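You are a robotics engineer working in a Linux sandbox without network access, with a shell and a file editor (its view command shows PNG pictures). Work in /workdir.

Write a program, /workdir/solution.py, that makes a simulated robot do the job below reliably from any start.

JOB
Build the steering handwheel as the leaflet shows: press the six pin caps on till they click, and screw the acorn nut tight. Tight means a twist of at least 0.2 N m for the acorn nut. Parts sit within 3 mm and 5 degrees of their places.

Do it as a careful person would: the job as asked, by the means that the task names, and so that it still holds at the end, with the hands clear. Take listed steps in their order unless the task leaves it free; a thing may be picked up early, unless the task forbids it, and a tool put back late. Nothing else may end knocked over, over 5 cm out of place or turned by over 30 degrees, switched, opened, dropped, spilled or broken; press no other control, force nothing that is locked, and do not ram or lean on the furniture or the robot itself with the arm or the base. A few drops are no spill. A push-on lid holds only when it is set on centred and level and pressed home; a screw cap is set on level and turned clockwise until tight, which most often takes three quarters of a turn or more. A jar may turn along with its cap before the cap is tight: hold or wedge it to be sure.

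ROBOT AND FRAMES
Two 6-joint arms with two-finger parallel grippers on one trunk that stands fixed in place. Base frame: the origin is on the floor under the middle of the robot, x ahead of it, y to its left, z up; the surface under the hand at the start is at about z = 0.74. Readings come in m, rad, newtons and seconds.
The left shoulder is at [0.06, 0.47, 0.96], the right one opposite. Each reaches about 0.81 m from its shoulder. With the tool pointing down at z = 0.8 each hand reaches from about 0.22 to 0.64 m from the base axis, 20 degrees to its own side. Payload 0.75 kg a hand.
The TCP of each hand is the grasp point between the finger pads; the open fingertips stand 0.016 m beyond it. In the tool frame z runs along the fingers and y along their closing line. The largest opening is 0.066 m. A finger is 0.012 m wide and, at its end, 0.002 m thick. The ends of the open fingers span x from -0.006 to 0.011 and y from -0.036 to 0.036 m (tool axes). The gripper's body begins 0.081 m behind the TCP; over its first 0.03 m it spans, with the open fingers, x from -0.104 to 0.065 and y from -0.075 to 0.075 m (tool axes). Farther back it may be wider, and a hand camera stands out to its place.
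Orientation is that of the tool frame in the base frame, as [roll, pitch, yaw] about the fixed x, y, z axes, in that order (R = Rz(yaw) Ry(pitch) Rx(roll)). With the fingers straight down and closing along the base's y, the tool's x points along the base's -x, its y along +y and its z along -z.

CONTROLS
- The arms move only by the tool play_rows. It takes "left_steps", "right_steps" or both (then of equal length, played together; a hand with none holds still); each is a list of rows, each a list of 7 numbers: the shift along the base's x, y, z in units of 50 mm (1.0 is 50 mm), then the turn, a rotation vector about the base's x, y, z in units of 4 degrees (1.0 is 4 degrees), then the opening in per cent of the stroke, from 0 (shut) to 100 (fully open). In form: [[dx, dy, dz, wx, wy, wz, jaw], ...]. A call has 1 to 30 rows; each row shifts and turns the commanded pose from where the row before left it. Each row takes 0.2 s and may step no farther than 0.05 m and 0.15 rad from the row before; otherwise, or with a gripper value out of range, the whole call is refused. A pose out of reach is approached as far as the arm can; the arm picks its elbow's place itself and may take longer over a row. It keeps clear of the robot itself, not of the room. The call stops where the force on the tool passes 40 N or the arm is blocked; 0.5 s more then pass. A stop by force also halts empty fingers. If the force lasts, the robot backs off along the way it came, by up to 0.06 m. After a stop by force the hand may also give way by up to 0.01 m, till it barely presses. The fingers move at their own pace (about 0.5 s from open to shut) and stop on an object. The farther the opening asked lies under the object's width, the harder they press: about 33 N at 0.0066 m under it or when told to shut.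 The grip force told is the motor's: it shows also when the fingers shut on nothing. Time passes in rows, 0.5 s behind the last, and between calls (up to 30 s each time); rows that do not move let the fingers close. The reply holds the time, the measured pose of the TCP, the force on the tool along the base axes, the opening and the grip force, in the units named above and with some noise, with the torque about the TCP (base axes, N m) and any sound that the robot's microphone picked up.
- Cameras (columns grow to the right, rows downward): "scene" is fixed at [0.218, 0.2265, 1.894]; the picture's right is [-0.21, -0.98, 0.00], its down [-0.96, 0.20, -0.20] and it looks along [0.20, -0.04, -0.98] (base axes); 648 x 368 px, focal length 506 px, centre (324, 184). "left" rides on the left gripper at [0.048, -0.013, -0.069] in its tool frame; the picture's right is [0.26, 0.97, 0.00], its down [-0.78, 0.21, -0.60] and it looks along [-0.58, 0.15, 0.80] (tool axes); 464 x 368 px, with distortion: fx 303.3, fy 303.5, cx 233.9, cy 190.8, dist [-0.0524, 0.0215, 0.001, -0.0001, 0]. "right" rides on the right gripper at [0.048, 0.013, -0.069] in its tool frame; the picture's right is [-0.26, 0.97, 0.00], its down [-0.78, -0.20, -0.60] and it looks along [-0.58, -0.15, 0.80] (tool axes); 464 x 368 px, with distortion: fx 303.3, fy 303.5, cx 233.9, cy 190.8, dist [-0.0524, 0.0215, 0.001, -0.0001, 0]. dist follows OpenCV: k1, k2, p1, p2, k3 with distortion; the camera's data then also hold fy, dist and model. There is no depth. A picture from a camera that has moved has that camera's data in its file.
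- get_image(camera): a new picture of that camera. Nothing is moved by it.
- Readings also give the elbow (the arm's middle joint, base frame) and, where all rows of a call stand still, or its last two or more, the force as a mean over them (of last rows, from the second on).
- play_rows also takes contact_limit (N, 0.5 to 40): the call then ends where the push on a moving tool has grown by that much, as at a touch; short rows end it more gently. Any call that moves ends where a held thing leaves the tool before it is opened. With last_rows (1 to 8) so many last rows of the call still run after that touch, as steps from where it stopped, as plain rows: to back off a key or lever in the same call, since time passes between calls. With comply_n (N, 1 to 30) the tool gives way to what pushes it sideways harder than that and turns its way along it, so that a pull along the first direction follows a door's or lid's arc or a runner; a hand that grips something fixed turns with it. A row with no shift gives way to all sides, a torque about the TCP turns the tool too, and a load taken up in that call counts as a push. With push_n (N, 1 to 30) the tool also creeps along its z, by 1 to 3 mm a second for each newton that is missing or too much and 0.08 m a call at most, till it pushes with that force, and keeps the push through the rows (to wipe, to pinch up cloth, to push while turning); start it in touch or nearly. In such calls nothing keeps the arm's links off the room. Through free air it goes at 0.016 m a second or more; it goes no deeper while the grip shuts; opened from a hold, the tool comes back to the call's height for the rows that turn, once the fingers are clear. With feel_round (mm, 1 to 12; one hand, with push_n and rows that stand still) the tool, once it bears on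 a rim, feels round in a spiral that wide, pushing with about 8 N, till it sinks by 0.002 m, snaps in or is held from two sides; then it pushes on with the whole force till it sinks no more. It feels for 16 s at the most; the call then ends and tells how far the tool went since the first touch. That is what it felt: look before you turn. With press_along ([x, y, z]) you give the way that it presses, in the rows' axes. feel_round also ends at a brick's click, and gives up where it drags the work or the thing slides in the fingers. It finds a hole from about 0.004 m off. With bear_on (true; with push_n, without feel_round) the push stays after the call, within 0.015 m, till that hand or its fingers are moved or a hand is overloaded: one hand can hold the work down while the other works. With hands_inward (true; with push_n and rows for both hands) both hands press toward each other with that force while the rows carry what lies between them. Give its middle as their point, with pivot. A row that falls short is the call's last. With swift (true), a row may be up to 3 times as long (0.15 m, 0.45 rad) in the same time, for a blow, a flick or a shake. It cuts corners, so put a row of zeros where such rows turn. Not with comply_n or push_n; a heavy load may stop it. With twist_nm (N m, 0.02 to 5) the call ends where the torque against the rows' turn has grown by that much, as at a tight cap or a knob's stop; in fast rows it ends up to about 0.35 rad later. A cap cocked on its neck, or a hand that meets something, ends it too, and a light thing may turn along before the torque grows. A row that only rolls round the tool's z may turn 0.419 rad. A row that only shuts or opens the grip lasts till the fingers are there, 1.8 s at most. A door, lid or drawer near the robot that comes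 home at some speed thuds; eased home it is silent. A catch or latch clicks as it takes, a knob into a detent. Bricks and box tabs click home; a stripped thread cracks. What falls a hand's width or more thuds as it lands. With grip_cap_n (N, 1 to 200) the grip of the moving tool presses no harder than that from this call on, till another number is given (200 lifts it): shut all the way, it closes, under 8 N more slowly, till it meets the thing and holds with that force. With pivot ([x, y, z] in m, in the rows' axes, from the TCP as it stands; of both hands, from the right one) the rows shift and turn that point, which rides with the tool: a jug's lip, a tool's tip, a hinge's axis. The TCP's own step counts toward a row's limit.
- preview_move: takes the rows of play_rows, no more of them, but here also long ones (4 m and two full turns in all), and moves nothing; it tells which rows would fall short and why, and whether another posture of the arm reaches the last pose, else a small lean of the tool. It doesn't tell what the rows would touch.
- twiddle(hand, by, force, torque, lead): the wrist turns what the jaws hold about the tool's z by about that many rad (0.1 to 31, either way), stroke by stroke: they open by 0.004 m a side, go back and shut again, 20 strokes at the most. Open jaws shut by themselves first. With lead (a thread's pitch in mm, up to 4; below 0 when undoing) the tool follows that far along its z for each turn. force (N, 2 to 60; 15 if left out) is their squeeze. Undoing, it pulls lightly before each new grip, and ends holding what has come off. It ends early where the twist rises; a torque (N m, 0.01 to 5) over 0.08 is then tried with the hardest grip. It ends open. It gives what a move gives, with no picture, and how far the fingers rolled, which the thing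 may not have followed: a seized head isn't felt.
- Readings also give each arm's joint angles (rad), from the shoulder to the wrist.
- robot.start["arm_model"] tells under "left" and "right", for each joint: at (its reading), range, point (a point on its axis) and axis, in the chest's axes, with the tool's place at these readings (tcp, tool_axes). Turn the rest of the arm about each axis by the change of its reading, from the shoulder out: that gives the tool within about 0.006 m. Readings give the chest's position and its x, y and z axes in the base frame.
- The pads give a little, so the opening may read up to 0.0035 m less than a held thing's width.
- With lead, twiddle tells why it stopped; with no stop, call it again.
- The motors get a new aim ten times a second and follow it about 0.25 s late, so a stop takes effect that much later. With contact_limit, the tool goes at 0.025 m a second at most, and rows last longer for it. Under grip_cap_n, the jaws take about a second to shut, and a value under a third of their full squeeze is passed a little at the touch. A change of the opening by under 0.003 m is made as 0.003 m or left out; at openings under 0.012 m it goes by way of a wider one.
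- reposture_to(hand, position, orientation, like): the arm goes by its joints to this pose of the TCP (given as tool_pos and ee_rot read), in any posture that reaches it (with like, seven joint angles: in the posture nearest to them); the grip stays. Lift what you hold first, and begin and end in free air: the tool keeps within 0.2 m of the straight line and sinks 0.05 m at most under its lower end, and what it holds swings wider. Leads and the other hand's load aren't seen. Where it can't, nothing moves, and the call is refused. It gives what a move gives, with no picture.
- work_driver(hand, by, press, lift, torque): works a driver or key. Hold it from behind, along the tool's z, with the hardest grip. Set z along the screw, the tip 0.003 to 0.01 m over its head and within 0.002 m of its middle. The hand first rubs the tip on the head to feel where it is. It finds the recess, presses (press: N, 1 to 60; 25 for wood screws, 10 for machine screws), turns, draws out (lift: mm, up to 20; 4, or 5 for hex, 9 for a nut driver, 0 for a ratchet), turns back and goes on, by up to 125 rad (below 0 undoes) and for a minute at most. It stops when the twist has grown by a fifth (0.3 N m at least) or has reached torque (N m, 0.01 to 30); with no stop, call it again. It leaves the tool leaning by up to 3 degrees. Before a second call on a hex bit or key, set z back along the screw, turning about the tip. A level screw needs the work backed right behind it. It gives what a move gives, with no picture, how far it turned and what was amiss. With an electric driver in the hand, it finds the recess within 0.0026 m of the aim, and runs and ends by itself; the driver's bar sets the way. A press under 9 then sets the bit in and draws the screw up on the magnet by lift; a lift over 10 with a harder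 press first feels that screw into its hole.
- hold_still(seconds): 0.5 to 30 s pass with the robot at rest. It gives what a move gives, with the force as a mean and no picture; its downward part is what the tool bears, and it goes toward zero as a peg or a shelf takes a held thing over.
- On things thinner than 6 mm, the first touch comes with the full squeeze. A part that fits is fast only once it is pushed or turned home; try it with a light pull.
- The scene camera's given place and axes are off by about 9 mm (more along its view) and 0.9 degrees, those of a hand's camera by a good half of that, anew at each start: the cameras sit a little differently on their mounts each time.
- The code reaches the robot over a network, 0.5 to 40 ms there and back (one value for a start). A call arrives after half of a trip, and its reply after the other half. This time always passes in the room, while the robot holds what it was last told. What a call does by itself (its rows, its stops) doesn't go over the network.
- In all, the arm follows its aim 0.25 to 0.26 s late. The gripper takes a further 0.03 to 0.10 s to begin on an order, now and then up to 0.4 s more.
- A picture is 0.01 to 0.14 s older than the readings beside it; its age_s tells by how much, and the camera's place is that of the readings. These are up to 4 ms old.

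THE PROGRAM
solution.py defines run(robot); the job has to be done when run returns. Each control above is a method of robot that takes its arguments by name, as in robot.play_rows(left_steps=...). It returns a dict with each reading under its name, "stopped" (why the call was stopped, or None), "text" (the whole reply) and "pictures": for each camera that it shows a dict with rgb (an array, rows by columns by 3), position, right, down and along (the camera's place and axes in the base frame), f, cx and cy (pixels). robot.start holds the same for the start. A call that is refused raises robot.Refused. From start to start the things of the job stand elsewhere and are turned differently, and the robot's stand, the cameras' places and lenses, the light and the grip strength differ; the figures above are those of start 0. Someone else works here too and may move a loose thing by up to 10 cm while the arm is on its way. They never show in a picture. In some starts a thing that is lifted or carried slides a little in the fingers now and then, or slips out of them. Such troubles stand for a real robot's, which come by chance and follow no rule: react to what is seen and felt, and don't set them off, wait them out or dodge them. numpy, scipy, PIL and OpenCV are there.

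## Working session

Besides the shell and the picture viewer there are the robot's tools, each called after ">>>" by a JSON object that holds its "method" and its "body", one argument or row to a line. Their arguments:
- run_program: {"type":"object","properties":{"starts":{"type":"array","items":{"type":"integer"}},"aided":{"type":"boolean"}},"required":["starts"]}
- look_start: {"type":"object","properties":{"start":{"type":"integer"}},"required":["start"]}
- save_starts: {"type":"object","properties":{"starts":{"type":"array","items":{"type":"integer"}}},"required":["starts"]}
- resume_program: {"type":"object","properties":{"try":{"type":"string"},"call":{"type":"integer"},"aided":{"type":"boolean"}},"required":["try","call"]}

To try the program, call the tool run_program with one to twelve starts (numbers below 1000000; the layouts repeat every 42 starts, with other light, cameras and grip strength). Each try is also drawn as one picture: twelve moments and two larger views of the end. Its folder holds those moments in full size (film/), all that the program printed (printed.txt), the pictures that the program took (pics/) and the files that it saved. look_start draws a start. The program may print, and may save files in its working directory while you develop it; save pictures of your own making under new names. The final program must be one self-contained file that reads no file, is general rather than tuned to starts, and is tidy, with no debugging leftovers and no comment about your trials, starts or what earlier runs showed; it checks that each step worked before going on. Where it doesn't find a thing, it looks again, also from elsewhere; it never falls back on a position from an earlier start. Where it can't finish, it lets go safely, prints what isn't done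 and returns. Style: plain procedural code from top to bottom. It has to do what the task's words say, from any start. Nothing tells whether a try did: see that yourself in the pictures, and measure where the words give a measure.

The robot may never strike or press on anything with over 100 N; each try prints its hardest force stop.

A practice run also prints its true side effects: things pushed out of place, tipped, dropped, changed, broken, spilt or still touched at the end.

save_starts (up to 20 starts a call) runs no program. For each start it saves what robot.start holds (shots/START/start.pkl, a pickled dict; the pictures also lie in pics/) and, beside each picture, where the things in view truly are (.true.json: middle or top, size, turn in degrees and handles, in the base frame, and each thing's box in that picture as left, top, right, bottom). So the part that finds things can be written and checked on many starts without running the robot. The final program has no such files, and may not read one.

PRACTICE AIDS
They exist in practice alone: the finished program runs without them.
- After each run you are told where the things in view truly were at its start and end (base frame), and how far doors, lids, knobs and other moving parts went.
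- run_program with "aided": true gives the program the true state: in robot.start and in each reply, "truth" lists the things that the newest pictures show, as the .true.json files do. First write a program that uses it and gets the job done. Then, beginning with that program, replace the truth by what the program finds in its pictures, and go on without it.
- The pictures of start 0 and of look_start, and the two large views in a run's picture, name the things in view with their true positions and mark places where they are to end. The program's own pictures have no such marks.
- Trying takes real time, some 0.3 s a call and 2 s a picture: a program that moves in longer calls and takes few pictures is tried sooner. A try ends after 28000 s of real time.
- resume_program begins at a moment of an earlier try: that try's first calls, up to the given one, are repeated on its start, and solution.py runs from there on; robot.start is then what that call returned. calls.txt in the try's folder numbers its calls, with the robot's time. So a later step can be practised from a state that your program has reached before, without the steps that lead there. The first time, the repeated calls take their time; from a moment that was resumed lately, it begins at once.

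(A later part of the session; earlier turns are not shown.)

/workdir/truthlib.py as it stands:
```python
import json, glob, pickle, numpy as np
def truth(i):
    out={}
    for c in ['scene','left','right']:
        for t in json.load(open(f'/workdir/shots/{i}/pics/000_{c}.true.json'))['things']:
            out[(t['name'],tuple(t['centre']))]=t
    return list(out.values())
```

```bash
cd /workdir; cat > tmp/plot.py <<'E'
import sys; sys.path.insert(0,'/workdir')
from truthlib import *
import cv2
S=330
def px(p): return (int(230-p[1]*S+30),int(270-p[0]*S))
tiles=[]
for i in range(42):
    im=np.full((280,480,3),255,np.uint8)
    for y in (0.47,-0.47): 
        cv2.circle(im,px((0.06,y)),5,(0,0,0),-1); cv2.circle(im,px((0.06,y)),int(0.7*S),(200,200,200),1)
    for t in truth(i):
        c=t['centre'];n=t['name']
        if n=='wheel spoke':
            d=np.array([np.cos(np.radians(t['yaw'])),np.sin(np.radians(t['yaw']))])*0.0835
            cv2.line(im,px(c[:2]-d),px(c[:2]+d),(40,110,180),5)
            cv2.circle(im,px(c[:2]+d),3,(0,0,0),-1)
        elif n in('wheel frame','face ring'):
            cv2.circle(im,px(c),int(.11*S),(40,40,140) if n[0]=='w' else (140,40,140),8)
        elif n=='hub plate': cv2.circle(im,px(c),int(.04*S),(0,200,230),-1)
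        elif n=='pin cap': cv2.circle(im,px(c),3,(0,150,0),-1)
        elif n=='acorn nut': cv2.circle(im,px(c),5,(255,0,0),-1)
    cv2.putText(im,str(i),(5,25),0,0.8,(0,0,0),2)
    cv2.rectangle(im,(0,0),(479,279),(0,0,0),1)
    tiles.append(im)
tiles+= [tiles[0]*0]*2
cv2.imwrite('/workdir/tmp/lay.png',cv2.resize(np.vstack([np.hstack(tiles[r*6:r*6+6]) for r in range(7)]),None,fx=0.68,fy=0.68,interpolation=cv2.INTER_AREA))
E
python3 tmp/plot.py
```

```text
(no output)
```

View /workdir/tmp/lay.png

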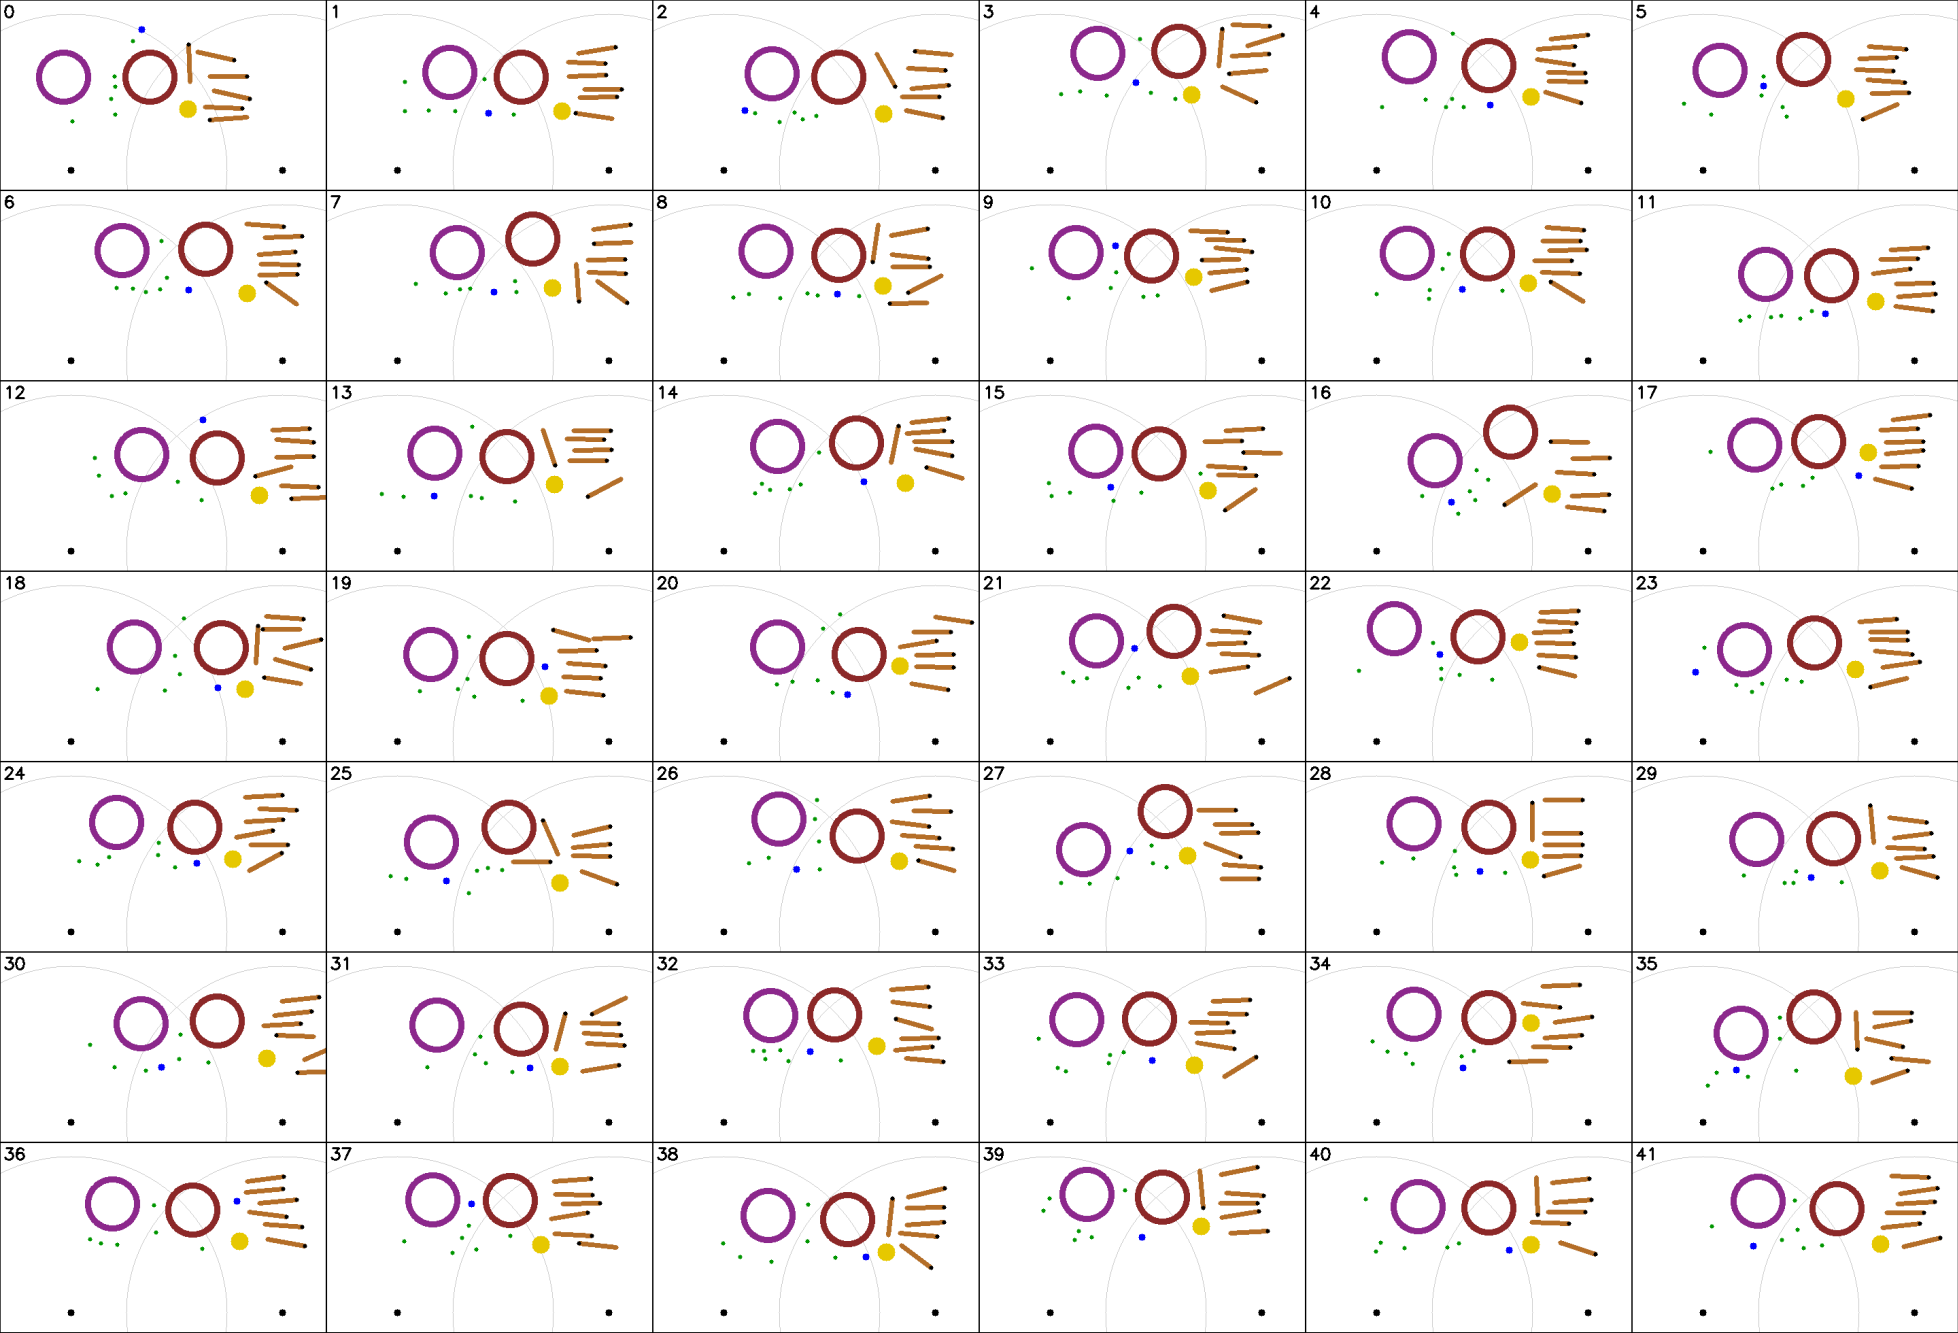

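```bash
cd /workdir; cat > solution.py <<'E'
import numpy as np, os, sys, pickle, time
from scipy.spatial.transform import Rotation as Rot

def pose(r,h):
    return np.array(r[h+'_tool_pos']), Rot.from_euler('xyz',r[h+'_ee_rot']).as_matrix()
def down(yaw):
    return Rot.from_euler('z',yaw,degrees=True).as_matrix()@np.diag([-1.,1,-1])
def run(robot):
    print(os.getcwd(), os.path.exists('/workdir/truthlib.py'), [a for a in dir(robot) if not a.startswith('_')])
    r=robot.start
    cmd={h:pose(r,h) for h in('left','right')}
    log=[]
    def go(h,p,R,jaw=100,**kw):
        p0,R0=cmd[h]
        d=np.array(p)-p0; w=Rot.from_matrix(R@R0.T).as_rotvec()
        n=int(max(1,np.ceil(np.linalg.norm(d)/0.03),np.ceil(np.linalg.norm(w)/0.12)))
        rows=[list(d/n/0.05)+list(np.degrees(w)/n/4)+[jaw]]*n
        r=robot.play_rows(**{h+'_steps':rows},**kw)
        cmd[h]=(np.array(p),R)
        pm,Rm=pose(r,h)
        print(h,'t',r['time'],'cmd',np.round(p,4),'err',np.round((pm-p)*1000,1),np.round(np.degrees(Rot.from_matrix(Rm@R.T).as_rotvec()),2),r[h+'_ft_force'],r['stopped'],list(r.get('pictures',{})))
        return r
    def snap(c):
        r=robot.get_image(camera=c); log.append(r); return r
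    r=go('right',[0.35,-0.2,0.95],down(0)); print(r['text'])
    r=snap('right'); print(r['text']); print(list(r))
    for p,y in [([0.36,-0.2,0.85],0),([0.36,-0.2,0.80],0),([0.33,-0.05,0.80],0),([0.33,-0.05,0.80],60),([0.338,-0.21,0.79],90),([0.338,-0.21,0.83],90),([0.338,-0.21,0.83],-90),([0.35,-0.3,0.95],0)]:
        go('right',p,down(y)); snap('right')
    for p,y in [([0.42,0.12,0.95],0),([0.44,0.14,0.88],0),([0.46,0.14,0.83],0),([0.46,0.14,0.83],-60),([0.42,0.2,0.82],-30),([0.42,0.2,0.82],60),([0.37,0.29,0.79],0),([0.45,0.5,0.9],0),([0.38,0.5,0.8],0),([0.55,0.2,0.82],0)]:
        go('left',p,down(y)); snap('left')
    p=np.array([0.42,0.3,0.85]); go('left',p,down(0))
    for ax in range(3):
        for s in [1,1,1,1,1,1,-1,-1,-1,-1,-1,-1]:
            p=p.copy(); p[ax]+=0.001*s; go('left',p,down(0))
    snap('scene')
    pickle.dump(log,open('log.pkl','wb'))
E
```

```text
(no output)
```

>>> {"method": "run_program", "body": {
  "starts": [0],
  "aided": true
}}

```text
start 0: the program ran to its end; ended at 68 s after 76 calls; force stops 0; side effects: none; picture: runs/004_start0/film.png
truly, at the start (base frame, m): wheel frame middle [0.475, 0.12, 0.767], turned -90.0 degrees; wheel spoke middle [0.338, -0.21, 0.749], turned -93.0 degrees; wheel spoke middle [0.395, -0.245, 0.749], turned -103.0 degrees; wheel spoke middle [0.477, -0.23, 0.749], turned -90.0 degrees; wheel spoke middle [0.29, -0.23, 0.749], turned 94.0 degrees; wheel spoke middle [0.535, -0.055, 0.749], turned 2.0 degrees; wheel spoke middle [0.569, -0.175, 0.749], turned -103.0 degrees; face ring middle [0.474, 0.505, 0.758], turned -67.0 degrees; hub plate middle [0.332, -0.05, 0.748], turned -90.0 degrees; pin cap middle [0.432, 0.275, 0.748], turned 133.0 degrees; pin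 cap middle [0.308, 0.274, 0.748], turned 156.0 degrees; pin cap middle [0.276, 0.466, 0.748], turned 170.0 degrees; pin cap middle [0.636, 0.194, 0.748], turned -97.0 degrees; pin cap middle [0.477, 0.277, 0.748], turned -50.0 degrees; pin cap middle [0.376, 0.291, 0.748], turned -129.0 degrees; acorn nut middle [0.686, 0.156, 0.753], turned -103.0 degrees
truly, at the end (base frame, m): wheel frame middle [0.475, 0.12, 0.767], turned -90.0 degrees; wheel spoke middle [0.338, -0.21, 0.749], turned -93.0 degrees; wheel spoke middle [0.395, -0.245, 0.749], turned -103.0 degrees; wheel spoke middle [0.477, -0.23, 0.749], turned -90.0 degrees; wheel spoke middle [0.29, -0.23, 0.749], turned 94.0 degrees; wheel spoke middle [0.535, -0.055, 0.749], turned 2.0 degrees; wheel spoke middle [0.569, -0.175, 0.749], turned -103.0 degrees; face ring middle [0.474, 0.505, 0.758], turned -67.0 degrees; hub plate middle [0.332, -0.05, 0.748], turned -90.0 degrees; pin cap middle [0.308, 0.274, 0.748], turned 156.0 degrees; pin cap middle [0.636, 0.194, 0.748], turned -97.0 degrees; pin cap middle [0.477, 0.277, 0.748], turned -50.0 degrees; pin cap middle [0.376, 0.291, 0.748], turned -129.0 degrees; acorn nut middle [0.686, 0.156, 0.753], turned -103.0 degrees; ring rest middle [0.474, 0.505, 0.747], turned -67.0 degrees; leaflet middle [0.776, 0.438, 0.873], turned -89.0 degrees
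.85] err [-2.2  1.9 -3.4] [-0.03  0.8   0.09] [2.2, -0.2, -0.7] None []
left t 51.4 cmd [0.42  0.301 0.85 ] err [-2.7  1.2 -3.7] [-0.03  0.92  0.09] [2.7, -1.5, -1.1] None []
left t 52.1 cmd [0.42  0.302 0.85 ] err [-2.7  0.2 -3.7] [-0.03  0.92  0.09] [2.2, -1.2, -1.0] None []
left t 52.8 cmd [0.42  0.303 0.85 ] err [-4.2  0.5 -3.5] [0.09 0.92 0.09] [2.8, -0.9, -1.1] None []
left t 53.5 cmd [0.42  0.304 0.85 ] err [-4.3  0.4 -3.7] [0.09 0.92 0.09] [2.5, -1.4, -0.6] None []
left t 54.2 cmd [0.42  0.305 0.85 ] err [-3.8  0.4 -3.8] [0.09 0.92 0.02] [2.5, -1.3, -1.0] None []
left t 55.0 cmd [0.42  0.306 0.85 ] err [-3.9  0.6 -3.7] [0.09 0.92 0.02] [2.5, -1.2, -1.6] None []
left t 55.7 cmd [0.42  0.305 0.85 ] err [-4.   1.6 -3.6] [-0.03  0.92  0.02] [1.6, 0.2, -1.3] None []
left t 56.4 cmd [0.42  0.304 0.85 ] err [-4.   2.6 -3.5] [-0.03  0.92  0.02] [2.2, -0.8, -1.2] None []
left t 57.1 cmd [0.42  0.303 0.85 ] err [-4.2  3.1 -3.4] [-0.03  0.92  0.09] [1.1, -0.7, -0.6] None []
left t 57.8 cmd [0.42  0.302 0.85 ] err [-4.4  3.6 -3.2] [-0.03  0.92  0.09] [0.6, -0.2, -1.3] None []
left t 58.5 cmd [0.42  0.301 0.85 ] err [-4.5  4.2 -3.1] [-0.03  0.92  0.09] [0.1, -0.3, -0.9] None []
left t 59.3 cmd [0.42 0.3  0.85] err [-5.   3.6 -3.2] [-0.03  0.8   0.09] [-1.1, 1.1, -0.5] None []
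left t 60.0 cmd [0.42  0.3   0.851] err [-4.9  3.5 -4.1] [-0.03  0.8   0.09] [0.4, 0.1, -1.7] None []
left t 60.7 cmd [0.42  0.3   0.852] err [-5.3  3.7 -4.9] [0.09 1.03 0.09] [0.4, -0.6, -1.5] None []
left t 61.4 cmd [0.42  0.3   0.853] err [-5.4  3.6 -5.2] [0.09 1.09 0.09] [-1.1, 0.9, -1.2] None []
left t 62.1 cmd [0.42  0.3   0.854] err [-5.5  3.4 -5.9] [0.09 1.09 0.09] [0.0, 0.5, -1.4] None []
left t 62.9 cmd [0.42  0.3   0.855] err [-5.9  3.6 -6.7] [0.2  1.2  0.09] [0.2, -0.3, -1.9] None []
left t 63.6 cmd [0.42  0.3   0.856] err [-6.2  3.6 -6.7] [0.2  1.32 0.09] [-0.1, -0.8, -1.1] None []
left t 64.3 cmd [0.42  0.3   0.855] err [-6.2  3.4 -5.5] [0.2  1.32 0.09] [0.5, -0.3, -1.5] None []
left t 65.0 cmd [0.42  0.3   0.854] err [-6.   3.3 -4.3] [0.2  1.2  0.09] [0.6, 0.3, -0.9] None []
left t 65.7 cmd [0.42  0.3   0.853] err [-5.1  2.8 -3.2] [0.09 1.03 0.09] [1.6, -0.4, -0.3] None []
left t 66.4 cmd [0.42  0.3   0.852] err [-4.6  2.5 -2.1] [-0.03  0.8   0.09] [1.2, -0.8, -0.4] None []
left t 67.2 cmd [0.42  0.3   0.851] err [-4.2  2.3 -1.2] [-0.03  0.69  0.09] [-0.1, -0.9, -0.1] None []
left t 67.9 cmd [0.42 0.3  0.85] err [-3.8  2.1 -0.1] [-0.09  0.57  0.09] [-0.3, 0.3, -0.8] None []
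```

```bash
cd /workdir/runs/004_start0; ls . pics | head -70; head -c 7000 printed.txt; head -8 calls.txt
```

```text
.:
calls.txt
film
film.png
log.pkl
pics
printed.txt
solution.py

pics:
000_left.json
000_left.png
000_right.json
000_right.png
000_scene.json
000_scene.png
002_right.json
002_right.png
004_right.json
004_right.png
006_right.json
006_right.png
009_right.json
009_right.png
011_right.json
011_right.png
013_right.json
013_right.png
015_right.json
015_right.png
019_right.json
019_right.png
021_right.json
021_right.png
024_left.json
024_left.png
026_left.json
026_left.png
028_left.json
028_left.png
030_left.json
030_left.png
033_left.json
033_left.png
035_left.json
035_left.png
038_left.json
038_left.png
040_left.json
040_left.png
042_left.json
042_left.png
045_left.json
045_left.png
088_scene.json
088_scene.png
/workdir/runs/004_start0 True ['Refused', 'start']
right t 1.9 cmd [ 0.35 -0.2   0.95] err [-0.7 -1.4 -3.4] [-0.43  0.57 -0.26] [2.4, 2.0, -0.4] None []
time: 1.9
left_tool_pos: [0.3068, 0.1755, 1.064]
left_ee_rot: [3.129, -0.008, 3.14]
left_ft_force: [0.5, -1.3, 0.7]
left_torque: [0.01, 0.03, 0.0]
left_width: 0.0661
left_gripper_force: 0.0
left_joint angles: [0.873, 0.094, 0.0, 1.442, 0.0, 1.621, 0.871]
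left_elbow: [0.1161, 0.403, 1.253]
right_tool_pos: [0.3493, -0.2014, 0.9466]
right_ee_rot: [-3.134, -0.01, 3.137]
right_ft_force: [2.4, 2.0, -0.4]
right_torque: [-0.03, 0.04, 0.05]
right_width: 0.0661
right_gripper_force: 0.1
right_joint angles: [0.747, 0.185, 0.0, 1.717, 0.003, 1.251, 0.75]
right_elbow: [0.144, -0.3931, 1.244]
right joints allow a turn about the tool's z of: [2.269, -3.665]
chest position: [-0.0, -0.0001, 0.9599]
chest axes: [[1.0, 0.0, 0.0], [0.0, 1.0, 0.0], [0.0, 0.0, 1.0]]
taken
['stopped', 'text', 'taken', 'truth', 'pictures']
right t 3.3 cmd [ 0.36 -0.2   0.85] err [-1.5 -1.4  7.1] [ 0.61 -0.4  -0.09] [-0.1, 0.4, 0.7] None []
right t 4.2 cmd [ 0.36 -0.2   0.8 ] err [-1.4 -1.4  6.6] [ 0.61 -0.4  -0.2 ] [0.1, 0.2, 2.2] None []
right t 5.9 cmd [ 0.33 -0.05  0.8 ] err [-4.2 -5.5  0.8] [ 0.32 -0.   -0.03] [-2.3, -1.9, 0.5] None []
right t 8.3 cmd [ 0.33 -0.05  0.8 ] err [-3.3 -4.5  1.5] [ 0.06  1.13 -0.33] [-2.1, -1.6, 0.9] None []
right t 10.0 cmd [ 0.338 -0.21   0.79 ] err [-4.9 -4.6 -2.7] [-0.69  2.21 -0.08] [1.6, 1.2, -1.5] None []
right t 10.9 cmd [ 0.338 -0.21   0.83 ] err [-6.7 -6.4 -5.9] [-0.92  2.5   0.2 ] [0.0, 0.5, -1.1] None []
right t 16.9 cmd [ 0.338 -0.21   0.83 ] err [-5.  -5.7 -1.6] [-1.6   0.26  0.07] [0.5, 0.0, -1.6] None []
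right t 20.2 cmd [ 0.35 -0.3   0.95] err [-3.9 -2.2 -3. ] [ 0.04  1.2  -0.21] [-0.5, -0.1, -1.9] None []
left t 21.9 cmd [0.42 0.12 0.95] err [-4.   3.5 -0.4] [0.32 0.17 0.32] [-2.3, 2.2, -0.3] None []
left t 23.1 cmd [0.44 0.14 0.88] err [-1.5  1.1  3.6] [-0.32 -0.52  0.26] [0.1, 0.4, 1.0] None []
left t 24.0 cmd [0.46 0.14 0.83] err [-4.5  4.6 -0.8] [0.21 0.17 0.32] [-2.1, 2.7, 0.0] None []
left t 26.3 cmd [0.46 0.14 0.83] err [-3.4  2.2 -0.2] [-0.11  1.23 -0.02] [-3.5, 2.2, 0.0] None []
left t 27.8 cmd [0.42 0.2  0.82] err [-3.4  1.8 -7.4] [0.27 1.23 0.  ] [3.3, -2.7, -1.2] None []
left t 31.2 cmd [0.42 0.2  0.82] err [-4.9  5.  -6.9] [ 1.43  0.53 -0.08] [0.3, 1.3, -0.9] None []
left t 33.5 cmd [0.37 0.29 0.79] err [-4.5  1.5 -2.2] [0.09 0.69 0.09] [1.8, -0.3, -1.2] None []
left t 35.8 cmd [0.45 0.5  0.9 ] err [-4.8 -0.5 -2.8] [-0.61  0.69  0.09] [-1.0, -1.0, -0.4] None []
left t 37.4 cmd [0.38 0.5  0.8 ] err [-0.3 -0.6  6.7] [-0.61 -0.4  -0.09] [0.4, 0.2, 1.1] None []
left t 40.3 cmd [0.55 0.2  0.82] err [-4.6  1.6 -2. ] [-0.32  0.4  -0.09] [-4.1, 2.0, 0.8] None []
left t 42.0 cmd [0.42 0.3  0.85] err [-3.   0.4 -3.8] [0.03 0.92 0.09] [2.9, -1.1, -0.4] None []
left t 42.8 cmd [0.421 0.3   0.85 ] err [-4.5  0.7 -4. ] [0.09 0.92 0.09] [2.5, -1.4, -1.4] None []
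left t 43.5 cmd [0.422 0.3   0.85 ] err [-5.5  0.7 -3.9] [ 0.09  0.92 -0.03] [1.4, -0.2, -1.4] None []
left t 44.2 cmd [0.423 0.3   0.85 ] err [-6.3  0.9 -3.8] [ 0.03  0.92 -0.03] [-0.8, 0.0, -0.3] None []
left t 44.9 cmd [0.424 0.3   0.85 ] err [-6.   0.8 -3.1] [0.03 0.8  0.09] [-0.7, -0.2, -1.2] None []
left t 45.6 cmd [0.425 0.3   0.85 ] err [-5.7  1.  -2.4] [-0.09  0.63  0.02] [-1.2, 1.1, -0.6] None []
left t 46.3 cmd [0.426 0.3   0.85 ] err [-5.7  1.  -1.5] [-0.09  0.63  0.09] [0.1, 0.4, -0.1] None []
left t 47.1 cmd [0.425 0.3   0.85 ] err [-4.6  0.9 -1.4] [-0.09  0.52  0.09] [0.2, -0.6, -0.3] None []
left t 47.8 cmd [0.424 0.3   0.85 ] err [-3.6  1.  -1.3] [-0.09  0.52  0.09] [0.1, -0.1, -1.9] None []
left t 48.5 cmd [0.423 0.3   0.85 ] err [-2.6  1.  -1.3] [-0.09  0.52  0.09] [2.0, -0.1, 0.2] None []
left t 49.2 cmd [0.422 0.3   0.85 ] err [-2.7  1.8 -2. ] [-0.09  0.69  0.09] [1.3, -1.4, -0.5] None []
left t 49.9 cmd [0.421 0.3   0.85 ] err [-1.8  1.8 -2. ] [-0.09  0.69  0.09] [1.6, -0.8, -1.4] None []
left t 50.6 cmd [0.42 0.3  0.85] err [-2.2  1.9 -3.4] [-0.03  0.8   0.09] [2.2, -0.2, -0.7] None []
left t 51.4 cmd [0.42  0.301 0.85 ] err [-2.7  1.2 -3.7] [-0.03  0.92  0.09] [2.7, -1.5, -1.1] None []
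left t 52.1 cmd [0.42  0.302 0.85 ] err [-2.7  0.2 -3.7] [-0.03  0.92  0.09] [2.2, -1.2, -1.0] None []
left t 52.8 cmd [0.42  0.303 0.85 ] err [-4.2  0.5 -3.5] [0.09 0.92 0.09] [2.8, -0.9, -1.1] None []
left t 53.5 cmd [0.42  0.304 0.85 ] err [-4.3  0.4 -3.7] [0.09 0.92 0.09] [2.5, -1.4, -0.6] None []
left t 54.2 cmd [0.42  0.305 0.85 ] err [-3.8  0.4 -3.8] [0.09 0.92 0.02] [2.5, -1.3, -1.0] None []
left t 55.0 cmd [0.42  0.306 0.85 ] err [-3.9  0.6 -3.7] [0.09 0.92 0.02] [2.5, -1.2, -1.6] None []
left t 55.7 cmd [0.42  0.305 0.85 ] err [-4.   1.6 -3.6] [-0.03  0.92  0.02] [1.6, 0.2, -1.3] None []
left t 56.4 cmd [0.42  0.304 0.85 ] err [-4.   2.6 -3.5] [-0.03  0.92  0.02] [2.2, -0.8, -1.2] None []
left t 57.1 cmd [0.42  0.303 0.85 ] err [-4.2  3.1 -3.4] [-0.03  0.92  0.09] [1.1, -0.7, -0.6] None []
left t 57.8 cmd [0.42  0.302 0.85 ] err [-4.4  3.6 -3.2] [-0.03  0.92  0.09] [0.6, -0.2, -1.3] None []
left t 58.5 cmd [0.42  0.301 0.85 ] err [-4.5  4.2 -3.1] [-0.03  0.92  0.09] [0.1, -0.3, -0.9] None []
left t 59.3 cmd [0.42 0.3  0.85] err [-5.   3.6 -3.2] [-0.03  0.8   0.09] [-1.1, 1.1, -0.5] None []
left t 60.0 cmd [0.42  0.3   0.851] err [-4.9  3.5 -4.1] [-0.03  0.8   0.09] [0.4, 0.1, -1.7] None []
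left t 60.7 cmd [0.42  0.3   0.852] err [-5.3  3.7 -4.9] [0.09 1.03 0.09] [0.4, -0.6, -1.5] None []
left t 61.4 cmd [0.42  0.3   0.853] err [-5.4  3.6 -5.2] [0.09 1.09 0.09] [-1.1, 0.9, -1.2] None []
left t 62.1 cmd [0.42  0.3   0.854] err [-5.5  3.4 -5.9] [0.09 1.09 0.09] [0.0, 0.5, -1.4] None []
left t 62.9 cmd [0.42  0.3   0.855] err [-5.9  3.6 -6.7] [0.2  1.2  0.09] [0.2, -0.3, -1.9] None []
left t 63.6 cmd [0.42  0.3   0.856] err [-6.2  3.6 -6.7] [0.2  1.32 0.09] [-0.1, -0.8, -1.1] None []
left t 64.3 cmd [0.42  0.3   0.855] err [-6.2  3.4 -5.5] [0.2  1.32 0.09] [0.5, -0.3, -1.5] None []
left t 65.0 cmd [0.42  0.3   0.854] err [-6.   3.3 -4.3] [0.2  1.2  0.09] [0.6, 0.3, -0.9] None []
left t 65.7 cmd [0.42  0.3   0.853] err [-5.1  2.8 -3.2] [0.09 1.03 0.09] [1.6, -0.4, -0.3] None []
left t 66.4 cmd [0.42  0.3   0.852] err [-4.6  2.5 -2.1] [-0.03  0.8   0.09] [1.2, -0.8, -0.4] None []
left t 67.2 cmd [0.42  0.3   0.851] err [-4.2  2.3 -1.2] [-0.03  0.69  0.09] [-0.1, -0.9, -0.1] None []
left t 67.9 cmd [0.42 0.3  0.85] err [-3.8  2.1 -0.1] [-0.09  0.57  0.09] [-0.3, 0.3, -0.8] None []
1 1.9 s play_rows
2 1.9 s get_image
3 3.3 s play_rows
4 3.3 s get_image
5 4.2 s play_rows
6 4.2 s get_image
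7 5.9 s play_rows
8 5.9 s get_image
```

```bash
cd /workdir; cat > mont.py <<'E'
import sys, cv2, numpy as np, os
def mont(files,out,cols=4,scale=1.0,labels=None):
    ims=[]
    for k,f in enumerate(files):
        im=cv2.imread(f) if isinstance(f,str) else f.copy()
        if scale!=1: im=cv2.resize(im,None,fx=scale,fy=scale,interpolation=cv2.INTER_CUBIC if scale>1 else cv2.INTER_AREA)
        lab=labels[k] if labels else (os.path.basename(f)[:-4] if isinstance(f,str) else str(k))
        cv2.putText(im,lab,(4,16),0,0.5,(0,255,255),1)
        ims.append(im)
    h=max(i.shape[0] for i in ims); w=max(i.shape[1] for i in ims)
    ims=[np.pad(i,((0,h-i.shape[0]),(0,w-i.shape[1]),(0,0))) for i in ims]
    while len(ims)%cols: ims.append(ims[0]*0)
    cv2.imwrite(out,np.vstack([np.hstack(ims[r:r+cols]) for r in range(0,len(ims),cols)]))
if __name__=='__main__':
    mont(sys.argv[4:],sys.argv[1],int(sys.argv[2]),float(sys.argv[3]))
E
python3 mont.py tmp/a.png 4 1 $(ls runs/004_start0/pics/*_right.png | tail -n +2| head -8) $(ls runs/004_start0/pics/*_left.png | tail -n +2)
```

```text
(no output)
```

View /workdir/tmp/a.png

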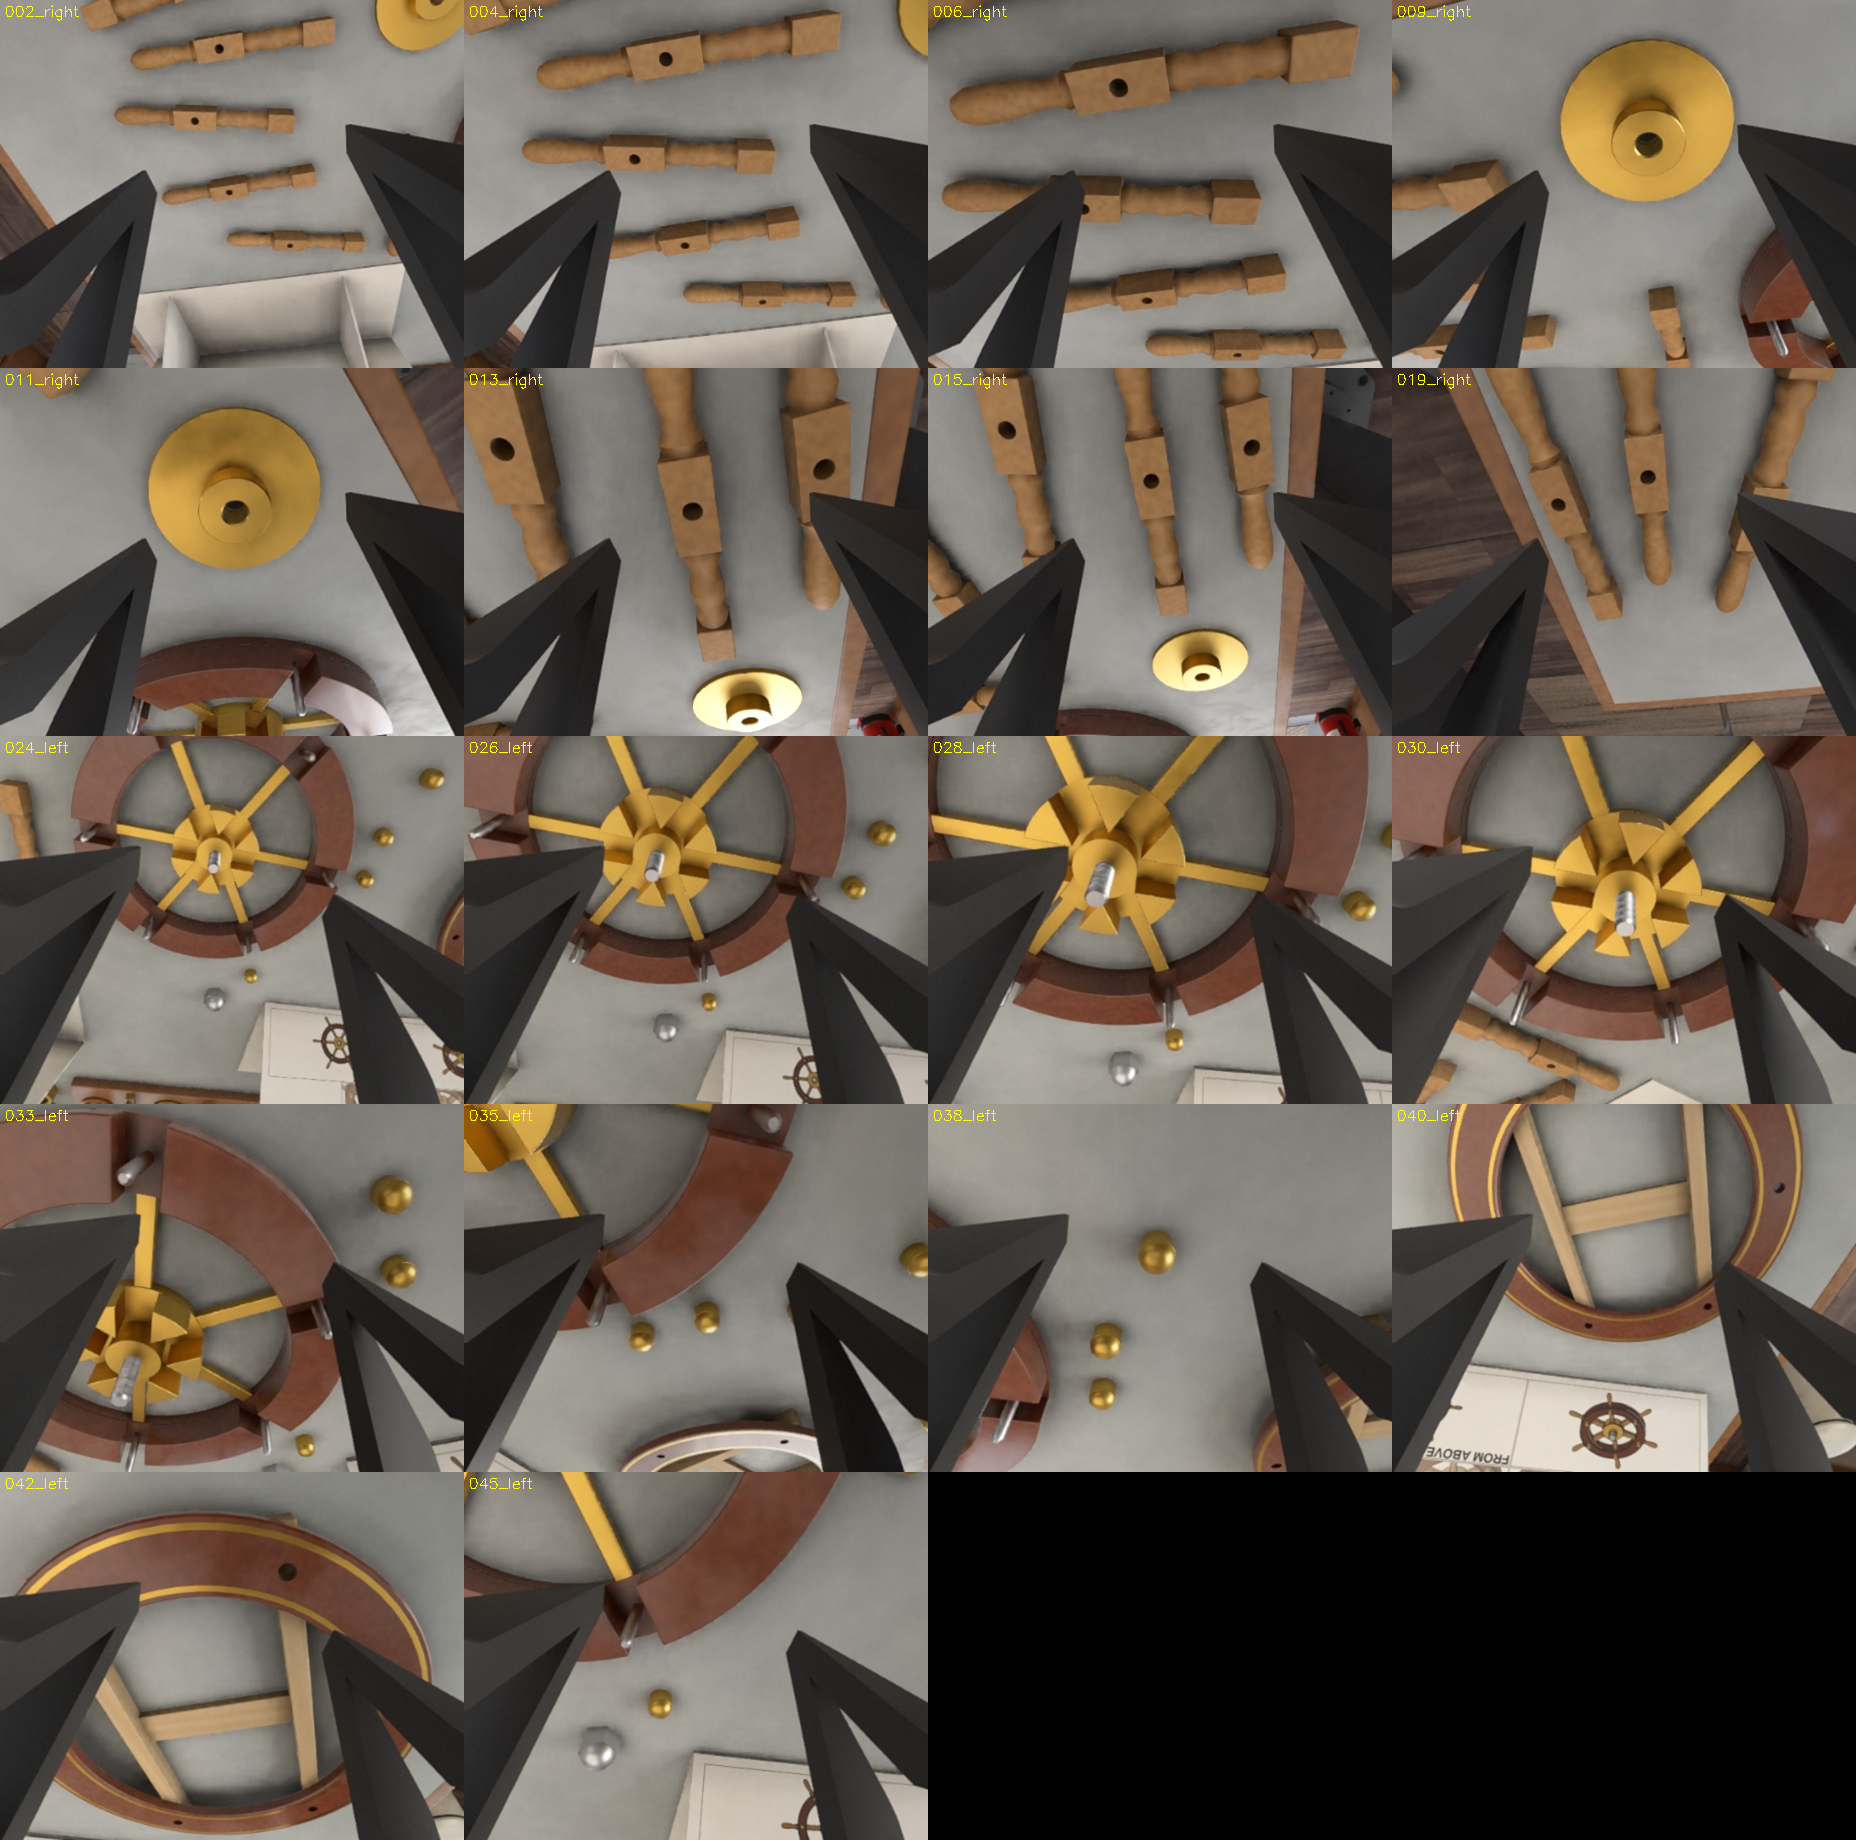

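```bash
cd /workdir; python3 -c "
import cv2
from mont import mont
P='runs/004_start0/pics/'
a=cv2.imread(P+'030_left.png'); b=cv2.imread(P+'033_left.png')
mont([a,b],'tmp/a.png',2,2.1)
"
```

```text
(no output)
```

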